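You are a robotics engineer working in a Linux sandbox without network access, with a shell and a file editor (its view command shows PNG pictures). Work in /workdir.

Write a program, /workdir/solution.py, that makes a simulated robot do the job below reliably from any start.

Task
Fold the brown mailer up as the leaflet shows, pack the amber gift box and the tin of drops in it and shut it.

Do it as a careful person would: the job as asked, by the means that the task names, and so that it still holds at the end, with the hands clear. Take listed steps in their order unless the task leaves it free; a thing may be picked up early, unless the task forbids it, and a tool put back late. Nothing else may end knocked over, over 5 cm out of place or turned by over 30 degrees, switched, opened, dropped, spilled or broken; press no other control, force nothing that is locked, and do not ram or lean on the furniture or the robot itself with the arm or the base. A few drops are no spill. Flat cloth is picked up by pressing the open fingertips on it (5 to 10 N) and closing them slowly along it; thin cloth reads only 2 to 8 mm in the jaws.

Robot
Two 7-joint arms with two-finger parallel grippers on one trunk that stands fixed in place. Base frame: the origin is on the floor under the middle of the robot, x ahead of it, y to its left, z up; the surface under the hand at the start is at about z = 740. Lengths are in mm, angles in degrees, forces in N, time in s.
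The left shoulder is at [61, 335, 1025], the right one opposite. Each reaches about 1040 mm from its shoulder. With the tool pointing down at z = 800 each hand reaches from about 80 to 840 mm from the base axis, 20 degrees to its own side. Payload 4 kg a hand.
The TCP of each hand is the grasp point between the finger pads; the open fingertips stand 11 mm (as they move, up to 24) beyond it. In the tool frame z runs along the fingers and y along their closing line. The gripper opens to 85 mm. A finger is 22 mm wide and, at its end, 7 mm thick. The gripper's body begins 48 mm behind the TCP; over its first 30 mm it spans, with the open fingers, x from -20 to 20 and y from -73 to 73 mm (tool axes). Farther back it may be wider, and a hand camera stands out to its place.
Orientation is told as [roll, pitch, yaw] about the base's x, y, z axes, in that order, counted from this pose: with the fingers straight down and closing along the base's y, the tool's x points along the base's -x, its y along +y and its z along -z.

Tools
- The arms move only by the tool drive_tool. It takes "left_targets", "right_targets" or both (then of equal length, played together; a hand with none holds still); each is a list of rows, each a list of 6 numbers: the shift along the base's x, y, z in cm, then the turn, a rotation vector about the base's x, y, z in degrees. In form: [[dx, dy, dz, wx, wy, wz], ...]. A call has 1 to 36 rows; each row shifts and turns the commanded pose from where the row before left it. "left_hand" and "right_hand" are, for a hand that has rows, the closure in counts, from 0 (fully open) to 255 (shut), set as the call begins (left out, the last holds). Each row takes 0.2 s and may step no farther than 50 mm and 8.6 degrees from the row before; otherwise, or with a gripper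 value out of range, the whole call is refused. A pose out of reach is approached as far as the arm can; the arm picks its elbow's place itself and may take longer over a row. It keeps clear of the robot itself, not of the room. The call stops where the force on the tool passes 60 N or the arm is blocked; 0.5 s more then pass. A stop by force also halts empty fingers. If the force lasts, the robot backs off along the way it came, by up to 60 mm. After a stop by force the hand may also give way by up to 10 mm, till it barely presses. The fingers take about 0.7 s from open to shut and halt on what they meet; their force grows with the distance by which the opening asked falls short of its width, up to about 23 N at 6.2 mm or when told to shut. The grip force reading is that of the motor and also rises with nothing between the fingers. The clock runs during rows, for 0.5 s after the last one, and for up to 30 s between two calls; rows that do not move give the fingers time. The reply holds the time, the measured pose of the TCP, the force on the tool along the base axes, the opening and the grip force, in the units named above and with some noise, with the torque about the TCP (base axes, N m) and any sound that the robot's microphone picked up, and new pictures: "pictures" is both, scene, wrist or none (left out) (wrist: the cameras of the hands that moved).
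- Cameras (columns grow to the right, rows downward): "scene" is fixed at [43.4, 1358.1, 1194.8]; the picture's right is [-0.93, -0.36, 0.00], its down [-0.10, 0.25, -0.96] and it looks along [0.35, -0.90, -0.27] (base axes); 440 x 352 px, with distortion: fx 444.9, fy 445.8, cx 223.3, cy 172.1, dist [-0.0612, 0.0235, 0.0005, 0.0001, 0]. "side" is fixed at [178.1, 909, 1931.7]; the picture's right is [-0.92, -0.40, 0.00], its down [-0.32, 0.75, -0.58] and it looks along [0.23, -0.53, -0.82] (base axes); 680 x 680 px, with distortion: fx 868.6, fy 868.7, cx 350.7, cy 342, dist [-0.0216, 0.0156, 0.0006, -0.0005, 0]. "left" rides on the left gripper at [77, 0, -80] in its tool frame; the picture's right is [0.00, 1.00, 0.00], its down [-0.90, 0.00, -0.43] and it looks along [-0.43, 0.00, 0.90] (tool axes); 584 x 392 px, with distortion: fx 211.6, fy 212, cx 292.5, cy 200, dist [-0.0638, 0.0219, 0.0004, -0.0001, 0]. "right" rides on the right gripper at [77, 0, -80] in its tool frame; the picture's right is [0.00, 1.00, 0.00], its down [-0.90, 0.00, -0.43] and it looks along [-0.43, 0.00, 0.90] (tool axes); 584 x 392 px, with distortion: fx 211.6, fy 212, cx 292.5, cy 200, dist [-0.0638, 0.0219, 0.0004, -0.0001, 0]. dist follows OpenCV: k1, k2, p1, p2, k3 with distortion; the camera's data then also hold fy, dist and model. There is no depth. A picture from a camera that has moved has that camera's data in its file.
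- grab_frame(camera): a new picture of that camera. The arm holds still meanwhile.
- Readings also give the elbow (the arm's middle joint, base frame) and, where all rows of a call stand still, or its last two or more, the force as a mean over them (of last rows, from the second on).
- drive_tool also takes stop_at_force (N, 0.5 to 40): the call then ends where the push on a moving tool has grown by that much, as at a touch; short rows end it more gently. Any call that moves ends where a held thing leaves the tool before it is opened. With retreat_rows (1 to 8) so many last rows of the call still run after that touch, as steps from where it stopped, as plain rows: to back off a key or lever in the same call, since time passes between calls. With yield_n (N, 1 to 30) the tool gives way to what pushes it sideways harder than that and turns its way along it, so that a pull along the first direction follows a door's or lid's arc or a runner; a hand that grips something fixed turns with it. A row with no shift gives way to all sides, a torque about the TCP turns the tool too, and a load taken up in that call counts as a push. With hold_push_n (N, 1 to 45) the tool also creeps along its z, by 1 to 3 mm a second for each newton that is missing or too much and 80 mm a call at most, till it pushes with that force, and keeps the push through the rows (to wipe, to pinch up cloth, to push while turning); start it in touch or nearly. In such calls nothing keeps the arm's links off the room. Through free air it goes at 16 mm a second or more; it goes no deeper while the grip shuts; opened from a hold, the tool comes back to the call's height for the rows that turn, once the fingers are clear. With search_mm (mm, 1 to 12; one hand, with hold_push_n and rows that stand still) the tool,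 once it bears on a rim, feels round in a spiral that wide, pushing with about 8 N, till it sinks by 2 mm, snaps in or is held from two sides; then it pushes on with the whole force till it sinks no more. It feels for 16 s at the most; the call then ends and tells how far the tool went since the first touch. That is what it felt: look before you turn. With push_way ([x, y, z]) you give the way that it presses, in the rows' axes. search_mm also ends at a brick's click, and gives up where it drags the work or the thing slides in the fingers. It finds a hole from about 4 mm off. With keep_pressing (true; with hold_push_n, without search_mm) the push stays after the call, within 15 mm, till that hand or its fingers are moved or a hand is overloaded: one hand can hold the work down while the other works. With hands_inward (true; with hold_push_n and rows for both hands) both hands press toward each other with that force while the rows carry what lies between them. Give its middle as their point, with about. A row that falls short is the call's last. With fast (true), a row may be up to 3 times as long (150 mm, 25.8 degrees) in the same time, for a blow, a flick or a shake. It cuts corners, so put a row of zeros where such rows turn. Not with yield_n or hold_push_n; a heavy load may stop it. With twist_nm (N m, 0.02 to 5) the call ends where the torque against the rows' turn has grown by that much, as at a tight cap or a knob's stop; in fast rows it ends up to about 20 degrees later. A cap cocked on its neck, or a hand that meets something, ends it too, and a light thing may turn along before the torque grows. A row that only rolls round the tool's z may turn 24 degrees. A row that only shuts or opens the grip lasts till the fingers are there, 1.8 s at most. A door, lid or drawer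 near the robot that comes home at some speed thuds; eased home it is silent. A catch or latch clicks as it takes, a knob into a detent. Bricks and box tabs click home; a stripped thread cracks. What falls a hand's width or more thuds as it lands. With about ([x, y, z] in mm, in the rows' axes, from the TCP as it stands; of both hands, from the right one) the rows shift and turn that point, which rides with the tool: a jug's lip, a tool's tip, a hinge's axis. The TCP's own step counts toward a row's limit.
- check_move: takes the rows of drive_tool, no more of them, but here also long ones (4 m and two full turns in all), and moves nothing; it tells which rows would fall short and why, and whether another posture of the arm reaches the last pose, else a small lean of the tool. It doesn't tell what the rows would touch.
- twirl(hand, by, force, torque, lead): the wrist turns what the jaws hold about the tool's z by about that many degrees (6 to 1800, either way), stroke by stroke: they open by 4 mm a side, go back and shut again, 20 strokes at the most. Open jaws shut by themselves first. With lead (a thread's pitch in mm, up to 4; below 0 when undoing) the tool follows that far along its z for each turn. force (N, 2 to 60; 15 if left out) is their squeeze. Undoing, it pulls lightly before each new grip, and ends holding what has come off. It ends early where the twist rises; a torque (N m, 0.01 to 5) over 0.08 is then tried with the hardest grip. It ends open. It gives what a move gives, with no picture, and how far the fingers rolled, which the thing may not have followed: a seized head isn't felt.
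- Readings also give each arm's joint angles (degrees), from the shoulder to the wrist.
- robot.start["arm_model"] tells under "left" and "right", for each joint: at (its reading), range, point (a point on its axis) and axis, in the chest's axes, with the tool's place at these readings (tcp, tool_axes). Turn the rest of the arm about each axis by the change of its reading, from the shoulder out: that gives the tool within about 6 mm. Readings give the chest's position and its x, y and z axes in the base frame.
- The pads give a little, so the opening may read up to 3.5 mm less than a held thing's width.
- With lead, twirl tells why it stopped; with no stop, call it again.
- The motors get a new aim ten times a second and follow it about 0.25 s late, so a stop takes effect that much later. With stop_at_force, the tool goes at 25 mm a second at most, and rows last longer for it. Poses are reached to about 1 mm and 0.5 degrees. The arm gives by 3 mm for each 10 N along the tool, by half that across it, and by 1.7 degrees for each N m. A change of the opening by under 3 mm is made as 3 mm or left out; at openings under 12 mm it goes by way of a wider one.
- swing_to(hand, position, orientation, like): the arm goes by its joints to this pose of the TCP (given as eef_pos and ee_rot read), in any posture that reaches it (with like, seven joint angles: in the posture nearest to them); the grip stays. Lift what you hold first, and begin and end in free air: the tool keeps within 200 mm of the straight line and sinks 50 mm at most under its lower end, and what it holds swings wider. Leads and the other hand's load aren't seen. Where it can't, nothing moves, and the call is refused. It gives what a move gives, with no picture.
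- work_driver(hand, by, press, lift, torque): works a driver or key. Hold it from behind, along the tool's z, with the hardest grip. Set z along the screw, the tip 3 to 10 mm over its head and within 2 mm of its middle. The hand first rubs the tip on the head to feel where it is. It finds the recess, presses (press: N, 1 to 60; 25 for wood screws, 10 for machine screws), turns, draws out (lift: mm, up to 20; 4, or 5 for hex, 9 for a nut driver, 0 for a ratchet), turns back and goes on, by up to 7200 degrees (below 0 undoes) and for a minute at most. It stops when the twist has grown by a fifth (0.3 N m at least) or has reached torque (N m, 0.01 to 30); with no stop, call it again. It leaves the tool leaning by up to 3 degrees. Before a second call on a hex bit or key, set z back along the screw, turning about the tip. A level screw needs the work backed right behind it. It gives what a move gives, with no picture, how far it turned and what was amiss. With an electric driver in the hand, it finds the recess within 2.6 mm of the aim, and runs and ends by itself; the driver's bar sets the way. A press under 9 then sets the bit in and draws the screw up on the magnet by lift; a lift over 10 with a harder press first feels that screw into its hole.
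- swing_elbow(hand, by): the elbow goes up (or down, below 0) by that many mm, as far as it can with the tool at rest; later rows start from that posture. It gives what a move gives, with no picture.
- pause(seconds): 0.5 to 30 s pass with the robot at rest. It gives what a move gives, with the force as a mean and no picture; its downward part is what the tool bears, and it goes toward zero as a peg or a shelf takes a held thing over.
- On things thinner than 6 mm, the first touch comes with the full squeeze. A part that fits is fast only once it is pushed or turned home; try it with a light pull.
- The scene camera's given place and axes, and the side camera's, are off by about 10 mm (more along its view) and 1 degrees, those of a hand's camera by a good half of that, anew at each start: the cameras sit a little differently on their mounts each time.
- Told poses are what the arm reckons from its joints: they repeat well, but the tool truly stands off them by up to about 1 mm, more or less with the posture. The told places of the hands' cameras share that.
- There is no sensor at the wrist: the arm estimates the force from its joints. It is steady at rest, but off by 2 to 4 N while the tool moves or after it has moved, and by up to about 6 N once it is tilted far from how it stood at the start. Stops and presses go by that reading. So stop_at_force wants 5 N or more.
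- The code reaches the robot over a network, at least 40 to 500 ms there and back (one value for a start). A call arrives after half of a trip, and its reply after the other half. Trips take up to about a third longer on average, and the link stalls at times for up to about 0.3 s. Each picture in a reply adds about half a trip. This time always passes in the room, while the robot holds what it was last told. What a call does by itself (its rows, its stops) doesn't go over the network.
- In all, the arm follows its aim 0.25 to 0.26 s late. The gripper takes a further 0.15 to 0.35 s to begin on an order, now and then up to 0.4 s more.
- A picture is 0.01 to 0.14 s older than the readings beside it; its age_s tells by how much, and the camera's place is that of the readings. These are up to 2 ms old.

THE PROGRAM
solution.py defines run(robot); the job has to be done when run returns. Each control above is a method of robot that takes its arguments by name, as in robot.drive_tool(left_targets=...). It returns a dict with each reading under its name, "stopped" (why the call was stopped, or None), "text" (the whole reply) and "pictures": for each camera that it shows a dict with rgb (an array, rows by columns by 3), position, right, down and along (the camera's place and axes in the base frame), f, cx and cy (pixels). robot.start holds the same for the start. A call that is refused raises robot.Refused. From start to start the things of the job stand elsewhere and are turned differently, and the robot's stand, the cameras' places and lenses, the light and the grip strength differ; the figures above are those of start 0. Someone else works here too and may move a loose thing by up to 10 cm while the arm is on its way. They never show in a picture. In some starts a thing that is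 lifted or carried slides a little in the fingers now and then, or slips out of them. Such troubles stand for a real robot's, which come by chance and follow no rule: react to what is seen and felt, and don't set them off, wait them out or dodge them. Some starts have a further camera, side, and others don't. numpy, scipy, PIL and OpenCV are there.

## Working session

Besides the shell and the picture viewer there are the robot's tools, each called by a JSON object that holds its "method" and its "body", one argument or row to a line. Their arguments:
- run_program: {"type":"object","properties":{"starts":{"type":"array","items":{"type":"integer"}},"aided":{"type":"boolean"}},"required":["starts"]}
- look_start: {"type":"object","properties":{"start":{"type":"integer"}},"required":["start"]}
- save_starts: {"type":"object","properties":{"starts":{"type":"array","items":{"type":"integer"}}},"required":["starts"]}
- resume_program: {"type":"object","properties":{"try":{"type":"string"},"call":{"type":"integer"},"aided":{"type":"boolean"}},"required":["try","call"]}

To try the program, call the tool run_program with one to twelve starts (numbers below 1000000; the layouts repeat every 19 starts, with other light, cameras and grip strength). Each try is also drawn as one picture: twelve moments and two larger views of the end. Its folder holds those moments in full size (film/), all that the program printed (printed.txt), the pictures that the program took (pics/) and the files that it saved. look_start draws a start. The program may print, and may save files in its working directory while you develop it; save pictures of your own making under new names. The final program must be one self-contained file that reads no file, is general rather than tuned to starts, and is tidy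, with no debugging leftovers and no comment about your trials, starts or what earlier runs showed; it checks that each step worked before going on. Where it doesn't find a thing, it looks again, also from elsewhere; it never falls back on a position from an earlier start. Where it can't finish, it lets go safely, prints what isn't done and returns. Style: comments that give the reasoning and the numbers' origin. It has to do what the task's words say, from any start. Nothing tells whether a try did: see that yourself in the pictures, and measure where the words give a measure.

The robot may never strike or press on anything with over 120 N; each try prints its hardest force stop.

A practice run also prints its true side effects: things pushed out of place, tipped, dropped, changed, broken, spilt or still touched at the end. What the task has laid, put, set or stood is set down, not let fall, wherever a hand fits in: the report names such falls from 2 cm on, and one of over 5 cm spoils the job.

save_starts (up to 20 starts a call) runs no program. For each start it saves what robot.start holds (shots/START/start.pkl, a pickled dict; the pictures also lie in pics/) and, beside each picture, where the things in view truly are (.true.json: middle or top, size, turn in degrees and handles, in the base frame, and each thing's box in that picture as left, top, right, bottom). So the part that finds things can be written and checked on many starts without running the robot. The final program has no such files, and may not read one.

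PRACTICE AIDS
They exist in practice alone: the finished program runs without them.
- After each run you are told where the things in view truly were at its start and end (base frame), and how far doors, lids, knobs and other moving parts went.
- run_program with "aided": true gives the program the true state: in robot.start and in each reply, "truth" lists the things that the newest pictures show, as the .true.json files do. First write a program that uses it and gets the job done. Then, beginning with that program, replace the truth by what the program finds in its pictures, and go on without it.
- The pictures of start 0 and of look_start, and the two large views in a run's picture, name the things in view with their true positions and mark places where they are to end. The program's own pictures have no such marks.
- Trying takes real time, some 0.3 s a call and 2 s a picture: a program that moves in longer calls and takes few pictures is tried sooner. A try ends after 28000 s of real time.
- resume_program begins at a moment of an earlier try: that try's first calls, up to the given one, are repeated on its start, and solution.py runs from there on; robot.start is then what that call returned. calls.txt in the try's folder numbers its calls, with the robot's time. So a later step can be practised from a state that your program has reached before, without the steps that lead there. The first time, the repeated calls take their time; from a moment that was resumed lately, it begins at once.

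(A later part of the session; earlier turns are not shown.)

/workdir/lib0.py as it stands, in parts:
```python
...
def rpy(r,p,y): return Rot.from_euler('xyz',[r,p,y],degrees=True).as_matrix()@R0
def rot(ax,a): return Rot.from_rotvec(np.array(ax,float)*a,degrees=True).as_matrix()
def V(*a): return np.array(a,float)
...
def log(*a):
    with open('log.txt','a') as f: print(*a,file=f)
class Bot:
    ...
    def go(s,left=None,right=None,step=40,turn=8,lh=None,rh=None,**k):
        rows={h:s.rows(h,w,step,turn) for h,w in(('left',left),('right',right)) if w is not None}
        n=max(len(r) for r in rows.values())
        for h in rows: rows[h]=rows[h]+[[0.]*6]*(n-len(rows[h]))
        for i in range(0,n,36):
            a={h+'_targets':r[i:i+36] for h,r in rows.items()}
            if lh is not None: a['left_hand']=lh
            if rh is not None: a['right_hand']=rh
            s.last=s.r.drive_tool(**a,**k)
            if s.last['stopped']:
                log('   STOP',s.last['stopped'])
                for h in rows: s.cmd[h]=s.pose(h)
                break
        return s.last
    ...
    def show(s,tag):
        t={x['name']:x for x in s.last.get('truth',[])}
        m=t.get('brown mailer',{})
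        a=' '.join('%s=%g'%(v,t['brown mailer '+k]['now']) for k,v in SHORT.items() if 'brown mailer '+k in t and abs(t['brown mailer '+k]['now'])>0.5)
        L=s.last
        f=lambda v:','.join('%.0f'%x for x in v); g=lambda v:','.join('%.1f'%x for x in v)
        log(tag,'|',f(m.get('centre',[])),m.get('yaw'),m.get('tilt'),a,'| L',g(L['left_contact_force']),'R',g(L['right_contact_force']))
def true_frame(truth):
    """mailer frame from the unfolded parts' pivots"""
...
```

```bash
cd /workdir; ./lg
```

```text
== /workdir/runs/011_start10
16 [395.85714286 -13.71428571 740.        ] -110.96683893536552
down | 396,-13,741 -111.0 0  | L 1.6,0.4,2.3 R -4.5,-4.9,26.8
preload | 396,-13,741 -111.0 0  | L 11.3,-2.9,0.0 R -4.5,-4.8,27.1
15 | 396,-13,741 -111.0 0 B=9.1 lid=8.6 Lw=6.1 | L 9.7,0.6,-0.6 R -4.7,-4.7,27.2
30 | 396,-13,741 -111.0 0 B=19.2 lid=15.2 Lw=8.7 | L 8.8,-0.9,-0.5 R -4.4,-4.6,27.0
45 | 396,-13,741 -111.0 0 B=5.2 lid=3.2 | L 1.1,-0.9,1.7 R -4.6,-4.6,27.3
rel | 396,-13,741 -111.0 0 B=5.2 lid=3.2 | L -1.8,1.2,0.7 R -4.7,-4.6,27.2
under | 390,-10,741 -116.0 0 B=4.3 lid=3.5 Lw=2.4 | L 10.9,10.2,0.7 R -7.2,-4.3,27.1
S30 | 390,-10,741 -117.0 0 B=10.2 lid=3.6 Lw=21.9 | L 0.5,4.9,-2.6 R -6.0,-4.2,26.7
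S55 | 390,-10,741 -117.0 0 B=4 lid=2.6 Lw=11.9 | L 2.1,0.4,-3.5 R -5.9,-4.3,27.0
S80 | 390,-10,741 -117.0 0 B=4 lid=2.6 Lw=11.9 | L 1.7,-0.8,-0.5 R -5.6,-4.3,26.8
back | 390,-10,741 -117.0 0 B=4 lid=2.6 Lw=11.9 | L 2.5,-1.4,-1.1 R -5.7,-4.0,26.7
side hold | 391,-10,742 -118.0 0 B=5.4 lid=3.4 Lw=11.9 | L 3.0,-1.1,-1.8 R 0.2,-0.4,6.2
S110 | 391,-9,742 -118.0 0 B=5.4 | L 1.0,-0.6,-1.3 R 0.9,-0.6,5.8
   half | 391,-9,742 -118.0 0 B=5.4 Lw=11.9 | L -1.7,0.5,-1.3 R 0.6,-0.1,5.5
   rest | 391,-9,742 -118.0 0 B=5.4 lid=3.4 Lw=11.9 | L -0.3,0.7,-0.4 R 0.6,0.0,5.4
S135 | 391,-9,742 -118.0 0 B=5.4 | L 2.4,-1.3,-3.2 R 1.0,-0.2,5.5
   half | 391,-9,742 -118.0 0 B=5.4 | L -0.2,2.8,-0.9 R 0.7,-0.1,5.4
   rest | 391,-9,742 -118.0 0 B=5.4 Lw=11.9 | L -1.2,-0.7,-1.7 R 0.9,-0.3,5.4
S150 | 391,-9,742 -118.0 0 B=5.4 | L 1.7,0.3,-0.1 R 1.0,-0.3,5.5
   half | 391,-9,742 -118.0 0 B=5.4 | L 0.6,0.1,-1.4 R 0.8,-0.2,5.3
   rest | 391,-9,742 -118.0 0 B=5.4 Lw=11.9 | L 1.3,2.5,-0.3 R 0.9,-0.1,5.3
S165 | 391,-9,742 -118.0 0 B=5.4 | L 0.8,-0.3,-0.5 R 0.9,-0.2,5.4
   half | 391,-9,742 -118.0 0 B=5.4 | L -2.0,1.9,-3.3 R 0.7,0.0,5.1
   rest | 391,-9,742 -118.0 0 B=5.4 Lw=11.9 | L -0.5,0.0,-1.7 R 0.6,0.0,5.2
S176 | 391,-9,742 -118.0 0 B=5.4 | L 0.0,-1.1,0.9 R 0.7,-0.3,5.2
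   half | 391,-9,742 -118.0 0 B=5.4 | L -0.5,-0.3,-1.8 R 0.9,0.1,5.4
   rest | 391,-9,742 -118.0 0 B=5.4 Lw=11.9 | L -1.5,1.5,-1.6 R 0.8,-0.1,4.9
free | 391,-9,742 -118.0 0 B=5.4 | L 2.6,1.9,0.5 R -0.2,0.0,-0.3
down | 391,-9,742 -118.0 0 B=5.4 lid=3.4 Lw=11.9 | L -0.5,0.5,1.2 R 1.6,1.1,2.2
pre 8 8 | 400,-14,742 -118.0 0 B=5.3 lid=3.4 Lw=11.9 | L -1.0,1.1,1.6 R 1.4,1.2,2.2
  lift | 399,-14,742 -118.0 0 B=5.3 lid=3.4 Lw=11.9 | L 1.9,0.4,-1.1 R 1.6,1.3,2.2
  rel | 399,-14,742 -118.0 0 B=5.3 lid=3.4 Lw=11.9 | L -1.1,1.9,2.6 R 1.5,1.3,2.1
pre 11 8 | 402,-15,742 -118.0 0 B=5.2 lid=3.4 Lw=11.9 | L -0.8,1.6,0.6 R 1.4,1.2,2.2
  lift | 402,-15,742 -118.0 0 B=5.2 lid=3.4 Lw=11.9 | L -1.7,1.5,-0.7 R 1.4,1.2,2.0
  rel | 402,-15,742 -118.0 0 B=5.2 lid=3.4 Lw=11.9 | L 1.0,0.5,1.5 R 1.6,1.2,2.0
pre 14 8 | 404,-16,741 -119.0 0 B=5.2 lid=3.4 Lw=11.9 | L -0.4,2.3,-1.0 R 1.4,1.3,2.3
  lift | 404,-16,742 -119.0 0 B=5.2 lid=3.4 Lw=11.9 | L -0.1,0.3,-0.8 R 1.6,1.1,2.2
  rel | 404,-16,742 -119.0 0 B=5.2 lid=3.4 Lw=11.9 | L 0.4,-0.5,2.1 R 1.5,1.3,2.0
pre 11 4 | 404,-16,742 -119.0 0 B=5.2 lid=3.4 Lw=11.9 | L 0.4,-0.3,1.5 R 1.5,1.1,2.1
  lift | 404,-16,742 -119.0 0 B=5.2 lid=3.4 Lw=11.9 | L 0.9,1.9,-0.1 R 1.5,1.3,2.1
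  rel | 404,-16,742 -119.0 0 B=5.2 lid=3.4 Lw=11.9 | L -0.9,0.7,3.1 R 1.4,1.2,2.0
real 388.99910712242126 sim 114.1
== /workdir/runs/011_start5
16 [430.71428571 -49.71428571 740.        ] -88.89397933202096
down | 431,-50,741 -89.0 0  | L -0.1,0.4,2.6 R -2.8,-6.7,23.2
preload | 431,-50,741 -89.0 0  | L 8.6,1.3,-0.3 R -3.0,-6.9,23.3
15 | 431,-50,741 -89.0 0 B=8.7 lid=8.3 Lw=6.1 | L 7.2,0.7,0.6 R -2.9,-6.7,23.3
30 | 431,-50,741 -89.0 0 B=18.7 lid=14.3 Lw=10.1 | L 5.4,0.7,0.8 R -2.8,-6.6,23.4
45 | 431,-50,741 -89.0 0 B=6.1 lid=-1.3 | L 0.8,0.4,0.1 R -2.9,-6.3,23.1
rel | 431,-49,741 -89.0 0 B=6.1 lid=-1.3 | L -0.1,-0.9,-0.3 R -2.7,-6.4,23.0
under | 431,-49,741 -89.0 0 B=4.4 lid=-1.9 Lw=-1.8 | L -1.6,2.6,10.9 R -2.4,-6.5,22.0
S30 | 431,-49,741 -89.0 0 B=4.4 lid=-1.9 Lw=-1.6 | L -0.8,-0.4,0.0 R -2.5,-6.6,22.2
S55 | 431,-49,741 -89.0 0 B=4.4 lid=-1.9 Lw=-1.6 | L -0.7,-1.2,0.9 R -2.5,-6.5,22.2
S80 | 431,-49,741 -89.0 0 B=4.4 lid=-1.9 Lw=-1.6 | L -0.8,-1.8,0.5 R -2.3,-6.4,21.9
back | 431,-49,741 -89.0 0 B=4.4 lid=-1.9 Lw=-1.6 | L -1.3,-0.1,1.9 R -2.4,-6.3,21.9
side hold | 431,-49,742 -89.0 0 B=5.9 lid=-1.7 Lw=-1.5 | L -1.6,-1.6,1.4 R -5.2,0.9,45.5
S110 | 431,-49,742 -89.0 0 Lw=-1.5 | L 0.5,-2.0,0.5 R -5.7,0.9,45.9
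   half | 431,-49,742 -89.0 0 B=5.9 Lw=-1.5 | L -0.8,-0.8,0.9 R -5.7,1.0,45.7
   rest | 431,-49,742 -89.0 0 B=5.9 lid=-1.7 Lw=-1.5 | L -1.4,-0.5,1.3 R -5.5,1.0,45.5
S135 | 431,-49,742 -89.0 0  | L -0.4,-1.9,1.7 R -5.5,0.9,45.7
   half | 431,-49,742 -89.0 0 Lw=-1.5 | L -1.1,-0.2,1.4 R -5.5,1.0,45.5
   rest | 431,-49,742 -89.0 0 B=5.9 lid=-1.7 Lw=-1.4 | L -1.7,-1.2,1.5 R -5.5,1.3,45.6
S150 | 431,-49,742 -89.0 0  | L -0.8,-2.3,0.2 R -5.4,1.2,45.3
   half | 431,-49,742 -89.0 0 B=5.9 | L -1.8,-1.9,0.8 R -5.5,1.2,45.5
   rest | 431,-49,742 -89.0 0 B=5.9 lid=-1.7 Lw=-1.4 | L -1.5,-1.7,0.9 R -5.3,1.0,45.5
S165 | 431,-49,742 -89.0 0  | L -1.2,-0.8,1.6 R -5.0,1.4,45.7
   half | 431,-49,742 -89.0 0  | L -1.9,-0.7,1.5 R -5.1,1.1,45.6
   rest | 431,-49,742 -89.0 0 B=5.9 Lw=-1.4 | L -1.6,-1.6,1.3 R -5.3,1.0,45.4
S176 | 431,-49,742 -89.0 0  | L -0.8,-0.7,1.4 R -5.0,1.5,45.4
   half | 431,-49,742 -89.0 0  | L -1.5,-0.9,0.8 R -5.1,1.2,45.4
   rest | 431,-49,742 -89.0 0 B=5.9 Lw=-1.4 | L -2.1,-2.0,0.8 R -5.1,1.3,45.6
free | 431,-49,742 -89.0 0 B=5.9 | L 0.3,0.4,0.0 R 1.4,-1.2,-0.7
down | 431,-49,741 -89.0 0 B=6.1 lid=-1.6 | L 1.1,-0.9,3.2 R -4.1,-6.3,37.7
pre 8 8 | 431,-49,741 -89.0 0 B=6.1 lid=-1.6 | L -9.0,-1.5,4.3 R -3.8,-6.5,38.0
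  lift | 432,-49,741 -89.0 0 B=6.1 lid=-1.6 | L -0.4,0.3,-0.1 R -2.6,-5.7,36.4
  rel | 432,-49,741 -89.0 0 B=6.1 lid=-1.6 | L 1.8,-0.1,2.5 R -2.4,-5.9,36.7
pre 11 8 | 432,-49,741 -89.0 0 B=6.1 lid=-1.6 | L -11.5,-1.0,5.9 R -2.1,-5.6,36.4
  lift | 434,-48,741 -90.0 0 F=34.7 B=6.2 lid=-1.6 | L -13.8,2.3,3.3 R -1.6,-4.8,36.1
  rel | 434,-48,741 -90.0 0 F=11.6 B=6.2 lid=-1.6 | L 0.3,0.4,2.9 R -1.9,-4.8,36.5
real 372.96862602233887 sim 97.7
== /workdir/runs/011_start8
16 [412.37515794  83.83082428 740.        ] -98.31565701971142
down | 413,84,741 -98.0 0  | L 1.5,-0.8,3.0 R -4.1,-4.6,18.8
preload | 412,84,741 -98.0 0  | L 10.7,-0.9,1.0 R -4.5,-5.0,19.5
15 | 412,85,741 -98.0 0 B=8.4 lid=8.5 Lw=4.4 | L 10.0,0.2,-0.1 R -5.1,-5.1,20.0
30 | 412,85,741 -98.0 0 tuck=-0.6 | L 1.8,-1.1,0.8 R -4.9,-5.0,19.4
45 | 412,85,741 -98.0 0  | L 2.2,-2.1,0.4 R -4.7,-4.9,19.5
rel | 412,85,741 -98.0 0 tuck=-0.6 | L 2.5,0.4,1.2 R -5.0,-4.7,19.6
under | 412,85,741 -98.0 0 tuck=-0.6 | L 5.3,3.2,12.8 R -4.7,-4.5,19.1
S30 | 412,85,741 -98.0 0 tuck=-0.6 Lw=0.6 | L 3.5,-0.1,0.9 R -4.6,-4.4,19.2
S55 | 412,85,741 -98.0 0 Lw=0.6 | L 3.9,0.1,1.8 R -4.6,-4.6,19.2
S80 | 412,85,741 -98.0 0 Lw=0.6 | L 3.8,-0.9,2.2 R -4.4,-4.5,19.3
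back | 412,85,741 -98.0 0 tuck=-0.6 Lw=0.6 | L 3.5,1.0,2.2 R -4.5,-4.2,19.1
side hold | 412,84,742 -98.0 0 tuck=-0.6 Lw=0.6 | L 1.7,-0.5,2.5 R -4.4,-3.0,50.6
S110 | 412,84,742 -98.0 0 Lw=0.6 | L 4.0,-1.4,2.2 R -4.3,-3.4,50.5
   half | 412,84,742 -98.0 0 Lw=0.6 | L 3.4,-0.8,2.4 R -4.3,-3.1,49.9
   rest | 412,84,742 -98.0 0 tuck=-0.6 Lw=0.6 | L 3.5,-1.4,3.2 R -4.0,-3.0,49.8
S135 | 412,84,742 -98.0 0  | L 5.0,-1.8,2.6 R -4.0,-3.1,50.1
   half | 412,84,742 -98.0 0 Lw=0.6 | L 3.7,0.0,2.1 R -4.3,-3.2,50.6
   rest | 412,84,742 -98.0 0 Lw=0.6 | L 2.3,0.1,1.7 R -4.1,-2.9,49.8
S150 | 412,84,742 -98.0 0  | L 3.7,-1.0,1.3 R -4.0,-3.3,50.1
   half | 412,84,742 -98.0 0  | L 1.1,-1.0,3.1 R -4.1,-2.9,50.1
   rest | 412,84,742 -98.0 0 Lw=0.6 | L 1.8,-1.1,1.4 R -4.4,-3.2,50.4
S165 | 412,84,742 -98.0 0  | L 4.6,-1.1,2.7 R -4.0,-3.3,50.2
   half | 412,84,742 -98.0 0  | L 4.6,1.4,0.8 R -4.2,-3.0,49.9
   rest | 412,84,742 -98.0 0 Lw=0.6 | L 3.0,0.3,1.4 R -4.1,-2.9,49.7
S176 | 412,84,742 -98.0 0  | L 4.2,-0.8,2.3 R -3.8,-3.2,49.7
   half | 412,84,742 -98.0 0  | L 3.4,1.3,1.1 R -3.9,-3.0,49.9
   rest | 412,84,742 -98.0 0 Lw=0.6 | L 3.6,-1.8,2.5 R -4.2,-3.1,50.1
   STOP stopped in row 3 (right hand): the held thing left the tool; the commanded pose is now the measured one
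free | 412,84,742 -98.0 0 Lw=0.6 | L 2.8,0.4,2.0 R -2.3,0.2,0.3
down | 412,85,741 -98.0 0  | L 2.0,-1.2,3.1 R -6.1,-9.4,32.2
pre 8 8 | 413,85,741 -98.0 0  | L -10.9,1.9,6.4 R -4.5,-8.4,31.6
  lift | 415,86,741 -98.0 0  | L 2.3,-1.1,0.3 R -3.4,-7.9,31.3
  rel | 415,86,741 -98.0 0  | L 1.7,-1.7,2.1 R -3.3,-7.5,30.8
pre 11 8 | 417,86,741 -98.0 0  | L -11.1,-0.4,4.3 R -2.0,-6.5,29.6
  lift | 418,86,741 -98.0 0  | L 0.2,0.6,0.7 R -1.2,-6.1,29.5
  rel | 418,86,741 -98.0 0  | L 1.8,0.1,5.4 R -0.9,-5.5,28.6
pre 14 8 | 418,86,741 -98.0 0  | L -10.7,1.0,5.1 R -0.7,-5.8,28.9
  lift | 419,86,741 -99.0 0  | L 2.3,-0.4,2.1 R 0.0,-5.3,29.0
  rel | 419,86,741 -99.0 0  | L 1.4,-0.9,2.1 R -0.1,-5.5,28.9
pre 11 4 | 419,86,741 -99.0 0  | L -3.7,0.0,0.0 R 0.1,-5.1,28.8
  lift | 419,86,741 -99.0 0 F=0.9 | L 2.0,-1.1,-0.6 R 0.1,-5.3,28.9
  rel | 419,87,741 -99.0 0 F=0.9 | L 1.3,-1.5,2.6 R -0.1,-5.0,28.9
real 432.76300621032715 sim 108.6
```

```bash
cd /workdir; cat >> lib0.py <<'E'
def ang(b,n): return {x['name']:x for x in b.last['truth']}.get('brown mailer '+n,{'now':np.nan})['now']
def give(R,F):
    """command offset that makes the tool push with F"""
    a=R[:,2]; F=np.array(F,float); ax=a*(a@F); return 0.36*ax+0.66*(F-ax)
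E
cat lib0.py > solution.py; cat >> solution.py <<'E'
def run(robot):
    t0=time.time()
    b=Bot(robot)
    c,yaw,M=true_frame(robot.start['truth']); ps=yaw+90
    W=lambda u,v,z: c+M@V(u,v,z)
    def P(u,v,z,R,t,F=(0,0,0)): return (W(u,v,z)-R@V(*t)+give(R,M@V(*F)),R)
    def rd(tag): b.show('%s [%.0f %.0f]'%(tag,time.time()-t0,b.last['time_s']))
    Rh=rpy(35,0,ps); Rf=rpy(0,0,ps); H=lambda u,v,z,F=(0,0,0):P(u,v,z,Rh,(0,-7,24),F)
    b.go(left=[P(0,30,230,rpy(0,20,ps),(0,0,0))],right=[P(260,0,200,rpy(0,0,ps),(0,0,0))],lh=0,rh=255,pictures='wrist'); rd('look')
    def F(th,d,z0=-1):
        t=np.radians(th); r=68.6-d
        return P(-45,-66.7-r*np.cos(t),r*np.sin(t)+z0,Rf,(-11,0,24))
    b.go(left=[F(0,-6,30)],right=[H(-25,25,30)],lh=255)
    b.go(left=[F(0,-6,5)],right=[H(-25,25,8)],step=10); rd('hover')
    b.go(left=[F(0,-6)],right=[H(-25,25,3),H(-25,25,3,(0,0,-15)),H(-25,25,3,(0,-5,-35))],step=10); rd('down')
    for d,st in ((12,12),(16,12),(16,8),(20,12)):
        b.go(left=[F(0,d)],step=6); rd('pre %d %d'%(d,st))
        b.go(left=[F(a,d) for a in range(st,49,st)]); rd('  lift')
        if ang(b,'front wall')>20: break
        b.go(left=[F(44,-20),F(0,-10,10),F(0,-10)],step=20); rd('  rel')
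    def pol(th,r=50,off=1.5):
        t=np.radians(th); R=rpy(-min(25,max(0,th-50)/2),0,ps)
        return P(-55,-66.7-r*np.cos(t)-off*np.sin(t),1.5+r*np.sin(t)-off*np.cos(t),R,(-11,7,24))
    cur=60
    if ang(b,'front wall')>20:
      for a in (120,145,165,180):
        b.go(left=[pol(t) for t in np.linspace(cur,a,int((a-cur)/9)+1)]); rd('S%d'%a)
        cur=0.6*(a-11)-20
        b.go(left=[pol(t,50,1.5+max(0,70-t)*0.5) for t in np.linspace(a,cur,8)]); rd('   rest')
    # left side chain
    Rs=rpy(0,0,ps)
    def S(th,d,z0=-1):
        t=np.radians(th); r=140-d
        return P(-108.5-r*np.cos(t),0,r*np.sin(t)+z0,Rs,(0,-7,24))
    b.go(left=[P(-150,-130,110,Rs,(0,0,24)),S(0,-8,60),S(0,-8,5)],right=[H(-25,25,15),H(-30,0,15),H(-30,0,3),H(-30,0,3,(-3,0,-25))]); 
    b.go(left=[S(0,-8)]); rd('side down')
    for d in (5,8):
        b.go(left=[S(0,d)],step=6); rd('pre')
        b.go(left=[S(8,d),S(16,d+2),S(24,d+5),S(32,d+10)]); rd('  lift')
        if ang(b,'left outer wall')>8: break
        b.go(left=[S(20,-20),S(0,-8,5),S(0,-8)])
    for u in (-200,-180,-160):
        b.go(left=[P(u,0,70,Rs,(0,-7,24))],step=10); rd('  in %d'%u)
    b.go(left=[P(-260,0,70,Rs,(0,-7,24))],step=20,pictures='both'); rd('  out')
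E
```

```text
(no output)
```

{"method": "run_program", "body": {
  "starts": [8],
  "aided": true
}}

```text
start 8: the program ran to its end; ended at 42 s after 27 calls; force stops 0; side effects: gift mailer is still touched; picture: runs/012_start8/film.png
truly, at the start (base frame, mm): brown mailer middle [412.0, 84.0, 741.0], turned -98.0 degrees; amber gift box middle [599.0, 293.0, 751.0], turned -24.0 degrees; brown mailer inside top [416.0, 83.0, 743.0], turned -98.0 degrees; tin of drops middle [470.0, -227.0, 750.0], turned 62.0 degrees; brown mailer left back ear middle [530.0, 203.0, 741.0], turned to 0.0 degrees (shut 90.0, open 0.0); brown mailer left outer wall middle [433.0, 225.0, 741.0], turned to 0.0 degrees (shut 90.0, open 0.0); brown mailer left wall top middle [438.0, 262.0, 741.0], turned to 0.0 degrees (shut 90.0, open 0.0); brown mailer right back ear middle [491.0, -64.0, 741.0], turned to 0.0 degrees (shut 90.0, open 0.0); brown mailer left inner wall middle [444.0, 298.0, 741.0], turned to 0.0 degrees (shut 90.0, open 0.0); brown mailer right lid wing middle [593.0, -66.0, 741.0], turned to 0.0 degrees (shut 90.0, open 0.0); brown mailer right wall top middle [386.0, -94.0, 741.0], turned to 0.0 degrees (shut 90.0, open 0.0); brown mailer right inner wall middle [381.0, -131.0, 741.0], turned to 0.0 degrees (shut 90.0, open 0.0); brown mailer left lid wing middle [628.0, 176.0, 741.0], turned to 0.0 degrees (shut 90.0, open 0.0); brown mailer right outer wall middle [392.0, -57.0, 741.0], turned to 0.0 degrees (shut 90.0, open 0.0); brown mailer left front ear middle [334.0, 232.0, 741.0], turned to -0.0 degrees (shut 90.0, open 0.0); brown mailer back wall middle [512.0, 69.0, 741.0], turned to -0.0 degrees (shut 90.0, open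 0.0)
truly, at the end (base frame, mm): brown mailer middle [421.0, 74.0, 741.0], turned -100.0 degrees; amber gift box middle [599.0, 293.0, 751.0], turned -24.0 degrees; brown mailer inside top [425.0, 73.0, 743.0], turned -100.0 degrees; tin of drops middle [470.0, -227.0, 750.0], turned 62.0 degrees; brown mailer left inner wall middle [456.0, 277.0, 769.0], turned to 8.1 degrees (shut 90.0, open 0.0); brown mailer front wall middle [322.0, 91.0, 742.0], turned to 0.0 degrees (shut 90.0, open 0.0); brown mailer back wall middle [520.0, 57.0, 742.0], turned to 0.0 degrees (shut 90.0, open 0.0); brown mailer left outer wall middle [445.0, 214.0, 742.0], turned to 0.0 degrees (shut 90.0, open 0.0); brown mailer left wall top middle [452.0, 250.0, 744.0], turned to 35.5 degrees (shut 90.0, open 0.0); brown mailer left front ear middle [346.0, 224.0, 742.0], turned to 0.0 degrees (shut 90.0, open 0.0); brown mailer left back ear middle [542.0, 190.0, 742.0], turned to 0.0 degrees (shut 90.0, open 0.0); brown mailer right outer wall middle [396.0, -66.0, 742.0], turned to 0.0 degrees (shut 90.0, open 0.0); brown mailer right front ear middle [300.0, -42.0, 742.0], turned to 0.0 degrees (shut 90.0, open 0.0); brown mailer right back ear middle [495.0, -76.0, 742.0], turned to 0.0 degrees (shut 90.0, open 0.0); brown mailer right wall top middle [390.0, -103.0, 742.0], turned to 0.0 degrees (shut 90.0, open 0.0); brown mailer lid middle [617.0, 40.0, 742.0], turned to -0.0 degrees (shut 90.0, open 0.0)
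truly, parts that move: brown mailer left back ear turns from 90 (shut) to 0 (open) degrees: 0 at the start, 0 to 0 on the way, 0 at the end; brown mailer left outer wall turns from 90 (shut) to 0 (open) degrees: 0 at the start, 0 to 10.5 on the way, 0 at the end; brown mailer left wall top turns from 90 (shut) to 0 (open) degrees: 0 at the start, 0 to 76.1 on the way, 35.5 at the end; brown mailer right back ear turns from 90 (shut) to 0 (open) degrees: 0 at the start, 0 to 0 on the way, 0 at the end; brown mailer left inner wall turns from 90 (shut) to 0 (open) degrees: 0 at the start, 0 to 22.4 on the way, 8.1 at the end; brown mailer right lid wing turns from 90 (shut) to 0 (open) degrees: 0 at the start, 0 to 0 on the way, 0 at the end; brown mailer right wall top turns from 90 (shut) to 0 (open) degrees: 0 at the start, 0 to 0 on the way, 0 at the end; brown mailer right inner wall turns from 90 (shut) to 0 (open) degrees: 0 at the start, 0 to 0 on the way, 0 at the end
```

```bash
cd /workdir; ./lg
```

```text
== /workdir/runs/012_start8
look [6 2] | 412,84,741 -98.0 0  | L 2.6,0.3,2.0 R -0.1,-0.5,0.7
hover [18 5] | 412,84,741 -98.0 0  | L 2.4,0.7,1.1 R -1.4,1.2,1.3
down [27 6] | 412,84,741 -98.0 0  | L 1.6,0.0,2.0 R -1.8,0.5,22.4
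pre 12 12 [39 8] | 416,83,741 -99.0 0  | L -12.0,1.7,8.3 R 0.9,-0.6,21.2
  lift [47 9] | 417,83,741 -99.0 0 F=0.6 | L 0.4,-2.6,-0.1 R 1.6,-0.9,21.1
  rel [54 11] | 417,83,741 -99.0 0 F=0.6 | L 2.7,-0.4,0.3 R 1.5,-1.4,21.5
pre 16 12 [63 13] | 419,83,741 -99.0 0  | L -12.6,0.8,7.2 R 2.7,-1.1,21.0
  lift [73 14] | 420,83,741 -100.0 0  | L 1.5,0.4,0.3 R 3.4,-1.6,20.6
  rel [83 16] | 420,83,741 -100.0 0  | L 2.5,-1.6,1.8 R 3.5,-1.8,20.6
pre 16 8 [92 18] | 420,83,741 -100.0 0  | L -9.2,0.5,7.0 R 3.3,-1.6,20.6
  lift [105 19] | 420,83,741 -100.0 0  | L 1.2,0.6,-0.4 R 3.4,-1.9,20.8
  rel [115 21] | 420,83,741 -100.0 0  | L 3.3,0.8,4.1 R 3.3,-1.8,20.5
pre 20 12 [127 23] | 421,83,741 -100.0 0  | L -14.5,-0.2,4.8 R 3.8,-1.7,20.6
  lift [139 24] | 423,83,741 -101.0 0  | L 0.1,0.0,-0.6 R 3.7,-2.1,20.4
  rel [150 26] | 423,83,741 -101.0 0  | L 2.7,-1.0,0.1 R 3.7,-1.7,20.0
side down [169 30] | 420,83,741 -101.0 0  | L 0.9,-2.2,2.6 R -3.4,-2.0,16.0
pre [178 31] | 420,80,741 -100.0 0  | L 3.4,10.4,1.8 R -3.4,-4.5,17.1
  lift [188 33] | 420,79,741 -100.0 0 Lt=6.2 Li=4 | L 1.6,-0.7,0.6 R -3.5,-4.9,16.6
pre [207 36] | 420,73,741 -100.0 0 Lt=6.2 Li=5.1 | L 3.6,14.1,3.0 R -4.2,-10.3,20.8
  lift [215 37] | 421,73,741 -100.0 0 Lo=10.4 Lt=28.5 Li=21.6 | L 2.8,1.5,1.5 R -3.7,-8.4,17.9
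  in -200 [221 38] | 421,73,741 -100.0 0 Lo=10.5 Lt=37.6 Li=22.4 | L 2.1,1.4,0.7 R -3.7,-8.2,17.6
  in -180 [227 39] | 421,73,741 -100.0 0 Lo=5.8 Lt=59.8 Li=22.1 | L 2.9,3.1,1.1 R -3.8,-7.9,17.5
  in -160 [234 40] | 421,73,741 -100.0 0 Lo=6 Lt=76.1 Li=21.5 | L 1.3,1.7,0.4 R -3.7,-7.8,17.6
  out [247 42] | 421,74,741 -100.0 0 Lt=35.5 Li=8.1 | L 1.9,-0.5,-0.6 R -3.3,-6.5,17.6
```

```bash
cd /workdir; python3 - <<'E'
s=open('lib0.py').read()
s=s.replace("""                log('   STOP',s.last['stopped'])
""","""                log('   STOP',s.last['stopped'][:90])
""")
open('lib0.py','w').write(s)
E
cat lib0.py > solution.py; cat >> solution.py <<'E'
def run(robot):
    t0=time.time()
    b=Bot(robot)
    c,yaw,M=true_frame(robot.start['truth']); ps=yaw+90
    W=lambda u,v,z: c+M@V(u,v,z)
    def P(u,v,z,R,t=(0,0,24)): return (W(u,v,z)-R@V(*t),R)
    def rd(tag): b.show('%s [%.0f]'%(tag,b.last['time_s']))
    H=lambda u,v,z,a=0:P(u,v,z,rpy(0,0,ps-90+a),(0,0,11))
    b.go(left=[P(-130,200,260,rpy(0,20,ps))],right=[H(0,-15,120)],lh=255,rh=0,pictures='wrist'); rd('look')
    b.go(right=[H(0,-15,10)]); b.go(right=[H(0,-15,-3)],step=8); rd('touch')
    b.go(right=[H(0,-15,-3,20)],turn=4); rd('turned20')
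    b.go(right=[H(0,-15,-3,-ps)],turn=4); rd('turned back')
    b.go(right=[H(0,-45,-3,-ps)],step=6); rd('drag30')
    b.go(right=[H(0,-45,10,-ps)],step=20); rd('up')
    c,yaw,M=true_frame(b.last['truth']); ps=yaw+90; log(c,yaw)
    Rl=rpy(0,0,ps+19)
    def E(th,d,dz=-1):
        t=np.radians(th); r=180-d*0.95
        return P(-132+d*0.32,66.7+r*np.cos(t),r*np.sin(t)+dz,Rl,(11,0,24))
    b.go(left=[E(0,-7,20)],right=[H(0,-15,10)])
    b.go(left=[E(0,-7)],right=[H(0,-15,-10)],step=10); rd('down')
    for k in range(3):
        b.go(left=[E(0,6)]*2+[E(5,6),E(12,7),E(20,9),E(28,11),E(36,13)]); rd('lift')
        b.go(left=[E(26,10),E(20,-10),E(0,-7,30)]); rd('rel')
        if ang(b,'back wall')+0.6*ang(b,'lid')>5: break
        b.go(left=[E(0,-7)],step=15)
    else: return
    Rs=rpy(-50,0,ps)
    def S(th,u=-66,r=215):
        t=np.radians(th); cs,sn=np.cos(t),np.sin(t)
        o=1.5+11*sn+(30*cs if cs>0 else -5.4*cs)
        return P(u,66.7+r*cs+o*sn,max(6,1.5+r*sn-o*cs),Rs)
    b.go(left=[P(-125,285,50,Rs),S(0,-110)]); b.go(left=[S(0)],step=15); rd('under')
    def arc(a,e): return [S(t) for t in np.linspace(a,e,int(abs(a-e)/8)+2)[1:]]
    cur=0
    for a in (15,25,35,50,65,80,70,55,40):
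        b.go(left=arc(cur,a)); rd('S%d'%a); cur=a
    Ro=M@rot([0,1,0],20)@M.T@rpy(0,0,ps-90); O=lambda z:P(225,0,z,Ro,(0,0,11))
    b.go(right=[H(0,-15,30),O(30),O(8)]); b.go(right=[O(-3)],step=8); rd('side hold')
    for a in (55,70,85,110,135,160,150,130,110,90,80,110,140,165,178,165,140,115,100,88):
        b.go(left=arc(cur,a)); rd('S%d'%a); cur=a
    b.go(left=[S(cur,-200),P(-260,60,200,rpy(-20,0,ps))],right=[O(60),H(230,20,320)],pictures='both'); rd('free')
    B,L=np.radians(ang(b,'back wall')),np.radians(ang(b,'back wall')+ang(b,'lid'))
    v=66.7+67.3*np.cos(B)+175*np.cos(L); z=67.3*np.sin(B)+175*np.sin(L)
    G=lambda v,z:P(0,v,z,rpy(0,0,ps-90),(0,0,12))
    b.go(right=[G(v,300),G(v,z)]); b.go(right=[G(v,z)]*5,rh=255); rd('pinch %.1f'%b.last['right_grip_width'])
    for dz in (40,80,120):
        b.go(right=[G(v,z+dz)],step=20); rd('lift%d'%dz)
    b.go(left=[b.cmd['left']],pictures='both')
    b.go(right=[G(v,z)],step=25); rd('down')
    b.go(right=[G(v,z)]*3+[G(v,z+60)],rh=0); rd('open')
    log('real',time.time()-t0,'sim',b.last['time_s'])
E
```

```text
(no output)
```

{"method": "run_program", "body": {
  "starts": [5,8,24,27],
  "aided": true
}}

```text
start 5: the program ran to its end; ended at 31 s after 18 calls; force stops 0; side effects: none; picture: runs/013_start5/film.png
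truly, at the start (base frame, mm): brown mailer middle [431.0, -50.0, 741.0], turned -89.0 degrees; amber gift box middle [655.0, 203.0, 751.0], turned -127.0 degrees; brown mailer inside top [435.0, -50.0, 743.0], turned -89.0 degrees; tin of drops middle [607.0, -255.0, 750.0], turned -81.0 degrees; brown mailer left inner wall middle [427.0, 167.0, 741.0], turned to 0.0 degrees (shut 90.0, open 0.0); brown mailer right back ear middle [533.0, -183.0, 741.0], turned to 0.0 degrees (shut 90.0, open 0.0); brown mailer right inner wall middle [435.0, -266.0, 741.0], turned to 0.0 degrees (shut 90.0, open 0.0); brown mailer left wall top middle [427.0, 130.0, 741.0], turned to 0.0 degrees (shut 90.0, open 0.0); brown mailer left back ear middle [527.0, 87.0, 741.0], turned to 0.0 degrees (shut 90.0, open 0.0); brown mailer right wall top middle [434.0, -230.0, 741.0], turned to 0.0 degrees (shut 90.0, open 0.0); brown mailer left outer wall middle [428.0, 93.0, 741.0], turned to 0.0 degrees (shut 90.0, open 0.0); brown mailer right lid wing middle [634.0, -168.0, 741.0], turned to 0.0 degrees (shut 90.0, open 0.0); brown mailer right outer wall middle [434.0, -192.0, 741.0], turned to 0.0 degrees (shut 90.0, open 0.0); brown mailer left lid wing middle [629.0, 77.0, 741.0], turned to 0.0 degrees (shut 90.0, open 0.0); brown mailer left front ear middle [329.0, 83.0, 741.0], turned to -0.0 degrees (shut 90.0, open 0.0); brown mailer right front ear middle [334.0, -187.0, 741.0], turned to -0.0 degrees (shut 90.0, open 0.0)
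truly, at the end (base frame, mm): brown mailer middle [429.0, -53.0, 742.0], turned -90.0 degrees; amber gift box middle [655.0, 203.0, 751.0], turned -127.0 degrees; brown mailer inside top [433.0, -53.0, 743.0], turned -90.0 degrees; tin of drops middle [607.0, -255.0, 750.0], turned -81.0 degrees; brown mailer left lid wing middle [629.0, 70.0, 742.0], turned to -0.0 degrees (shut 90.0, open 0.0); brown mailer right back ear middle [529.0, -188.0, 742.0], turned to 0.0 degrees (shut 90.0, open 0.0); brown mailer right outer wall middle [430.0, -196.0, 742.0], turned to 0.0 degrees (shut 90.0, open 0.0); brown mailer right wall top middle [430.0, -233.0, 742.0], turned to 0.0 degrees (shut 90.0, open 0.0); brown mailer right inner wall middle [430.0, -270.0, 742.0], turned to 0.0 degrees (shut 90.0, open 0.0); brown mailer left back ear middle [527.0, 82.0, 742.0], turned to 0.0 degrees (shut 90.0, open 0.0); brown mailer right lid wing middle [630.0, -175.0, 742.0], turned to -0.0 degrees (shut 90.0, open 0.0); brown mailer back wall middle [530.0, -53.0, 742.0], turned to 0.0 degrees (shut 90.0, open 0.0); brown mailer lid middle [628.0, -52.0, 742.0], turned to -0.0 degrees (shut 90.0, open 0.0); brown mailer right front ear middle [330.0, -189.0, 742.0], turned to 0.0 degrees (shut 90.0, open 0.0); brown mailer tuck flap middle [724.0, -52.0, 742.0], turned to 0.1 degrees (shut 90.0, open 0.0); brown mailer front wall middle [329.0, -54.0, 741.0], turned to 0.0 degrees (shut 90.0, open 0.0)
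truly, parts that move: brown mailer left inner wall turns from 90 (shut) to 0 (open) degrees: 0 at the start, 0 to 0 on the way, 0 at the end; brown mailer right back ear turns from 90 (shut) to 0 (open) degrees: 0 at the start, 0 to 0 on the way, 0 at the end; brown mailer right inner wall turns from 90 (shut) to 0 (open) degrees: 0 at the start, 0 to 0 on the way, 0 at the end; brown mailer left wall top turns from 90 (shut) to 0 (open) degrees: 0 at the start, 0 to 0 on the way, 0 at the end; brown mailer left back ear turns from 90 (shut) to 0 (open) degrees: 0 at the start, 0 to 0 on the way, 0 at the end; brown mailer right wall top turns from 90 (shut) to 0 (open) degrees: 0 at the start, 0 to 0 on the way, 0 at the end; brown mailer left outer wall turns from 90 (shut) to 0 (open) degrees: 0 at the start, 0 to 0 on the way, 0 at the end; brown mailer right lid wing turns from 90 (shut) to 0 (open) degrees: 0 at the start, 0 to 0 on the way, -0 at the end

start 8: the program ran to its end; ended at 30 s after 18 calls; force stops 0; side effects: none; picture: runs/013_start8/film.png
truly, at the start (base frame, mm): brown mailer middle [412.0, 84.0, 741.0], turned -98.0 degrees; amber gift box middle [599.0, 293.0, 751.0], turned -24.0 degrees; brown mailer inside top [416.0, 83.0, 743.0], turned -98.0 degrees; tin of drops middle [470.0, -227.0, 750.0], turned 62.0 degrees; brown mailer left back ear middle [530.0, 203.0, 741.0], turned to 0.0 degrees (shut 90.0, open 0.0); brown mailer left outer wall middle [433.0, 225.0, 741.0], turned to 0.0 degrees (shut 90.0, open 0.0); brown mailer left wall top middle [438.0, 262.0, 741.0], turned to 0.0 degrees (shut 90.0, open 0.0); brown mailer right back ear middle [491.0, -64.0, 741.0], turned to 0.0 degrees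 (shut 90.0, open 0.0); brown mailer left inner wall middle [444.0, 298.0, 741.0], turned to 0.0 degrees (shut 90.0, open 0.0); brown mailer right lid wing middle [593.0, -66.0, 741.0], turned to 0.0 degrees (shut 90.0, open 0.0); brown mailer right wall top middle [386.0, -94.0, 741.0], turned to 0.0 degrees (shut 90.0, open 0.0); brown mailer right inner wall middle [381.0, -131.0, 741.0], turned to 0.0 degrees (shut 90.0, open 0.0); brown mailer left lid wing middle [628.0, 176.0, 741.0], turned to 0.0 degrees (shut 90.0, open 0.0); brown mailer right outer wall middle [392.0, -57.0, 741.0], turned to 0.0 degrees (shut 90.0, open 0.0); brown mailer left front ear middle [334.0, 232.0, 741.0], turned to -0.0 degrees (shut 90.0, open 0.0); brown mailer back wall middle [512.0, 69.0, 741.0], turned to -0.0 degrees (shut 90.0, open 0.0)
truly, at the end (base frame, mm): brown mailer middle [393.0, 75.0, 742.0], turned -97.0 degrees; amber gift box middle [599.0, 293.0, 751.0], turned -24.0 degrees; brown mailer inside top [397.0, 75.0, 743.0], turned -97.0 degrees; tin of drops middle [470.0, -227.0, 750.0], turned 62.0 degrees; brown mailer left lid wing middle [607.0, 173.0, 742.0], turned to 0.0 degrees (shut 90.0, open 0.0); brown mailer right back ear middle [475.0, -71.0, 742.0], turned to 0.0 degrees (shut 90.0, open 0.0); brown mailer right lid wing middle [578.0, -71.0, 742.0], turned to 0.0 degrees (shut 90.0, open 0.0); brown mailer right outer wall middle [376.0, -66.0, 742.0], turned to 0.0 degrees (shut 90.0, open 0.0); brown mailer right wall top middle [371.0, -103.0, 742.0], turned to 0.0 degrees (shut 90.0, open 0.0); brown mailer back wall middle [493.0, 63.0, 742.0], turned to -0.0 degrees (shut 90.0, open 0.0); brown mailer tuck flap middle [686.0,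 40.0, 742.0], turned to 0.0 degrees (shut 90.0, open 0.0); brown mailer right inner wall middle [367.0, -140.0, 742.0], turned to 0.0 degrees (shut 90.0, open 0.0); brown mailer lid middle [591.0, 51.0, 742.0], turned to 0.0 degrees (shut 90.0, open 0.0); brown mailer left back ear middle [508.0, 197.0, 742.0], turned to 0.0 degrees (shut 90.0, open 0.0); brown mailer right front ear middle [278.0, -47.0, 742.0], turned to 0.0 degrees (shut 90.0, open 0.0); leaflet middle [862.0, 50.0, 873.0], turned -86.0 degrees
truly, parts that move: brown mailer left back ear turns from 90 (shut) to 0 (open) degrees: 0 at the start, 0 to 0 on the way, 0 at the end; brown mailer left outer wall turns from 90 (shut) to 0 (open) degrees: 0 at the start, 0 to 0 on the way, -0 at the end; brown mailer left wall top turns from 90 (shut) to 0 (open) degrees: 0 at the start, 0 to 0 on the way, 0 at the end; brown mailer right back ear turns from 90 (shut) to 0 (open) degrees: 0 at the start, 0 to 0 on the way, 0 at the end; brown mailer left inner wall turns from 90 (shut) to 0 (open) degrees: 0 at the start, 0 to 0 on the way, 0 at the end; brown mailer right lid wing turns from 90 (shut) to 0 (open) degrees: 0 at the start, 0 to 0 on the way, 0 at the end; brown mailer right wall top turns from 90 (shut) to 0 (open) degrees: 0 at the start, 0 to 0 on the way, 0 at the end; brown mailer right inner wall turns from 90 (shut) to 0 (open) degrees: 0 at the start, 0 to 0 on the way, 0 at the end

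start 24: the program ran to its end; ended at 32 s after 18 calls; force stops 0; side effects: gift mailer is still touched; picture: runs/013_start24/film.png
truly, at the start (base frame, mm): brown mailer middle [431.0, -50.0, 741.0], turned -89.0 degrees; amber gift box middle [655.0, 203.0, 751.0], turned -127.0 degrees; brown mailer inside top [435.0, -50.0, 743.0], turned -89.0 degrees; tin of drops middle [607.0, -254.0, 750.0], turned -81.0 degrees; brown mailer right wall top middle [434.0, -229.0, 741.0], turned to 0.0 degrees (shut 90.0, open 0.0); brown mailer right inner wall middle [435.0, -266.0, 741.0], turned to 0.0 degrees (shut 90.0, open 0.0); brown mailer right back ear middle [533.0, -183.0, 741.0], turned to 0.0 degrees (shut 90.0, open 0.0); brown mailer right outer wall middle [434.0, -192.0, 741.0], turned to 0.0 degrees (shut 90.0, open 0.0); brown mailer right lid wing middle [634.0, -168.0, 741.0], turned to 0.0 degrees (shut 90.0, open 0.0); brown mailer right front ear middle [334.0, -186.0, 741.0], turned to -0.0 degrees (shut 90.0, open 0.0); brown mailer back wall middle [531.0, -48.0, 741.0], turned to -0.0 degrees (shut 90.0, open 0.0); brown mailer lid middle [630.0, -46.0, 741.0], turned to -0.0 degrees (shut 90.0, open 0.0); brown mailer front wall middle [331.0, -52.0, 741.0], turned to 0.0 degrees (shut 90.0, open 0.0); brown mailer tuck flap middle [726.0, -44.0, 741.0], turned to -0.0 degrees (shut 90.0, open 0.0); brown mailer left back ear middle [527.0, 87.0, 741.0], turned to 0.0 degrees (shut 90.0, open 0.0); brown mailer left outer wall middle [428.0, 93.0, 741.0], turned to 0.0 degrees (shut 90.0, open 0.0)
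truly, at the end (base frame, mm): brown mailer middle [410.0, -53.0, 741.0], turned -89.0 degrees; amber gift box middle [714.0, 168.0, 751.0], turned -123.0 degrees; brown mailer inside top [414.0, -53.0, 743.0], turned -89.0 degrees; tin of drops middle [607.0, -254.0, 750.0], turned -81.0 degrees; brown mailer front wall middle [309.0, -55.0, 742.0], turned to 0.0 degrees (shut 90.0, open 0.0); brown mailer left lid wing middle [608.0, 74.0, 742.0], turned to 0.0 degrees (shut 90.0, open 0.0); brown mailer back wall middle [510.0, -51.0, 741.0], turned to -0.0 degrees (shut 90.0, open 0.0); brown mailer right outer wall middle [412.0, -195.0, 742.0], turned to 0.0 degrees (shut 90.0, open 0.0); brown mailer left outer wall middle [407.0, 90.0, 742.0], turned to 0.0 degrees (shut 90.0, open 0.0); brown mailer left back ear middle [506.0, 84.0, 742.0], turned to 0.0 degrees (shut 90.0, open 0.0); brown mailer right front ear middle [313.0, -190.0, 742.0], turned to 0.0 degrees (shut 90.0, open 0.0); brown mailer left front ear middle [308.0, 80.0, 742.0], turned to 0.0 degrees (shut 90.0, open 0.0); brown mailer right back ear middle [511.0, -186.0, 742.0], turned to 0.0 degrees (shut 90.0, open 0.0); brown mailer right wall top middle [413.0, -233.0, 742.0], turned to -0.0 degrees (shut 90.0, open 0.0); brown mailer left wall top middle [406.0, 127.0, 742.0], turned to -0.0 degrees (shut 90.0, open 0.0); brown mailer left inner wall middle [405.0, 164.0, 742.0], turned to -0.0 degrees (shut 90.0, open 0.0)
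truly, parts that move: brown mailer right wall top turns from 90 (shut) to 0 (open) degrees: 0 at the start, 0 to 0 on the way, -0 at the end; brown mailer right inner wall turns from 90 (shut) to 0 (open) degrees: 0 at the start, 0 to 0 on the way, -0 at the end; brown mailer right back ear turns from 90 (shut) to 0 (open) degrees: 0 at the start, 0 to 0 on the way, 0 at the end; brown mailer right outer wall turns from 90 (shut) to 0 (open) degrees: 0 at the start, 0 to 0 on the way, 0 at the end; brown mailer right lid wing turns from 90 (shut) to 0 (open) degrees: 0 at the start, 0 to 0 on the way, 0 at the end; brown mailer right front ear turns from 90 (shut) to 0 (open) degrees: -0 at the start, -0 to -0 on the way, 0 at the end; brown mailer back wall turns from 90 (shut) to 0 (open) degrees: -0 at the start, -0 to -0 on the way, -0 at the end; brown mailer lid turns from 90 (shut) to 0 (open) degrees: -0 at the start, -0 to -0 on the way, 0 at the end

start 27: the program ran to its end; ended at 28 s after 18 calls; force stops 0; side effects: none; picture: runs/013_start27/film.png
truly, at the start (base frame, mm): brown mailer middle [412.0, 84.0, 741.0], turned -98.0 degrees; amber gift box middle [599.0, 294.0, 751.0], turned -24.0 degrees; brown mailer inside top [416.0, 83.0, 743.0], turned -98.0 degrees; tin of drops middle [470.0, -227.0, 750.0], turned 62.0 degrees; brown mailer left wall top middle [438.0, 262.0, 741.0], turned to 0.0 degrees (shut 90.0, open 0.0); brown mailer left outer wall middle [433.0, 225.0, 741.0], turned to 0.0 degrees (shut 90.0, open 0.0); brown mailer left back ear middle [530.0, 203.0, 741.0], turned to 0.0 degrees (shut 90.0, open 0.0); brown mailer left inner wall middle [443.0, 298.0, 741.0], turned to 0.0 degrees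 (shut 90.0, open 0.0); brown mailer right inner wall middle [381.0, -130.0, 741.0], turned to 0.0 degrees (shut 90.0, open 0.0); brown mailer right wall top middle [387.0, -94.0, 741.0], turned to 0.0 degrees (shut 90.0, open 0.0); brown mailer right back ear middle [491.0, -64.0, 741.0], turned to 0.0 degrees (shut 90.0, open 0.0); brown mailer left front ear middle [333.0, 232.0, 741.0], turned to -0.0 degrees (shut 90.0, open 0.0); brown mailer right outer wall middle [392.0, -57.0, 741.0], turned to 0.0 degrees (shut 90.0, open 0.0); brown mailer left lid wing middle [628.0, 176.0, 741.0], turned to 0.0 degrees (shut 90.0, open 0.0); brown mailer back wall middle [512.0, 69.0, 741.0], turned to -0.0 degrees (shut 90.0, open 0.0); brown mailer right lid wing middle [593.0, -66.0, 741.0], turned to 0.0 degrees (shut 90.0, open 0.0)
truly, at the end (base frame, mm): brown mailer middle [393.0, 75.0, 742.0], turned -97.0 degrees; amber gift box middle [599.0, 294.0, 751.0], turned -24.0 degrees; brown mailer inside top [397.0, 74.0, 743.0], turned -97.0 degrees; tin of drops middle [470.0, -227.0, 750.0], turned 62.0 degrees; brown mailer left lid wing middle [607.0, 172.0, 742.0], turned to 0.0 degrees (shut 90.0, open 0.0); brown mailer right outer wall middle [376.0, -67.0, 742.0], turned to -0.0 degrees (shut 90.0, open 0.0); brown mailer right back ear middle [476.0, -71.0, 742.0], turned to 0.0 degrees (shut 90.0, open 0.0); brown mailer right wall top middle [372.0, -104.0, 742.0], turned to 0.0 degrees (shut 90.0, open 0.0); brown mailer tuck flap middle [686.0, 39.0, 742.0], turned to 0.0 degrees (shut 90.0, open 0.0); brown mailer right inner wall middle [367.0, -140.0, 742.0], turned to 0.0 degrees (shut 90.0, open 0.0); brown mailer lid middle [592.0, 51.0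, 742.0], turned to 0.0 degrees (shut 90.0, open 0.0); brown mailer left back ear middle [508.0, 197.0, 742.0], turned to 0.0 degrees (shut 90.0, open 0.0); brown mailer back wall middle [493.0, 63.0, 742.0], turned to -0.0 degrees (shut 90.0, open 0.0); brown mailer right front ear middle [279.0, -47.0, 742.0], turned to 0.0 degrees (shut 90.0, open 0.0); brown mailer right lid wing middle [578.0, -71.0, 742.0], turned to 0.0 degrees (shut 90.0, open 0.0); brown mailer front wall middle [294.0, 87.0, 742.0], turned to -0.0 degrees (shut 90.0, open 0.0)
truly, parts that move: brown mailer left wall top turns from 90 (shut) to 0 (open) degrees: 0 at the start, 0 to 0 on the way, 0 at the end; brown mailer left outer wall turns from 90 (shut) to 0 (open) degrees: 0 at the start, 0 to 0 on the way, 0 at the end; brown mailer left back ear turns from 90 (shut) to 0 (open) degrees: 0 at the start, 0 to 0 on the way, 0 at the end; brown mailer left inner wall turns from 90 (shut) to 0 (open) degrees: 0 at the start, 0 to 0 on the way, 0 at the end; brown mailer right inner wall turns from 90 (shut) to 0 (open) degrees: 0 at the start, 0 to 0 on the way, 0 at the end; brown mailer right wall top turns from 90 (shut) to 0 (open) degrees: 0 at the start, 0 to 0 on the way, 0 at the end; brown mailer right back ear turns from 90 (shut) to 0 (open) degrees: 0 at the start, 0 to 0 on the way, 0 at the end; brown mailer left front ear turns from 90 (shut) to 0 (open) degrees: -0 at the start, -0 to -0 on the way, -0 at the end
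```

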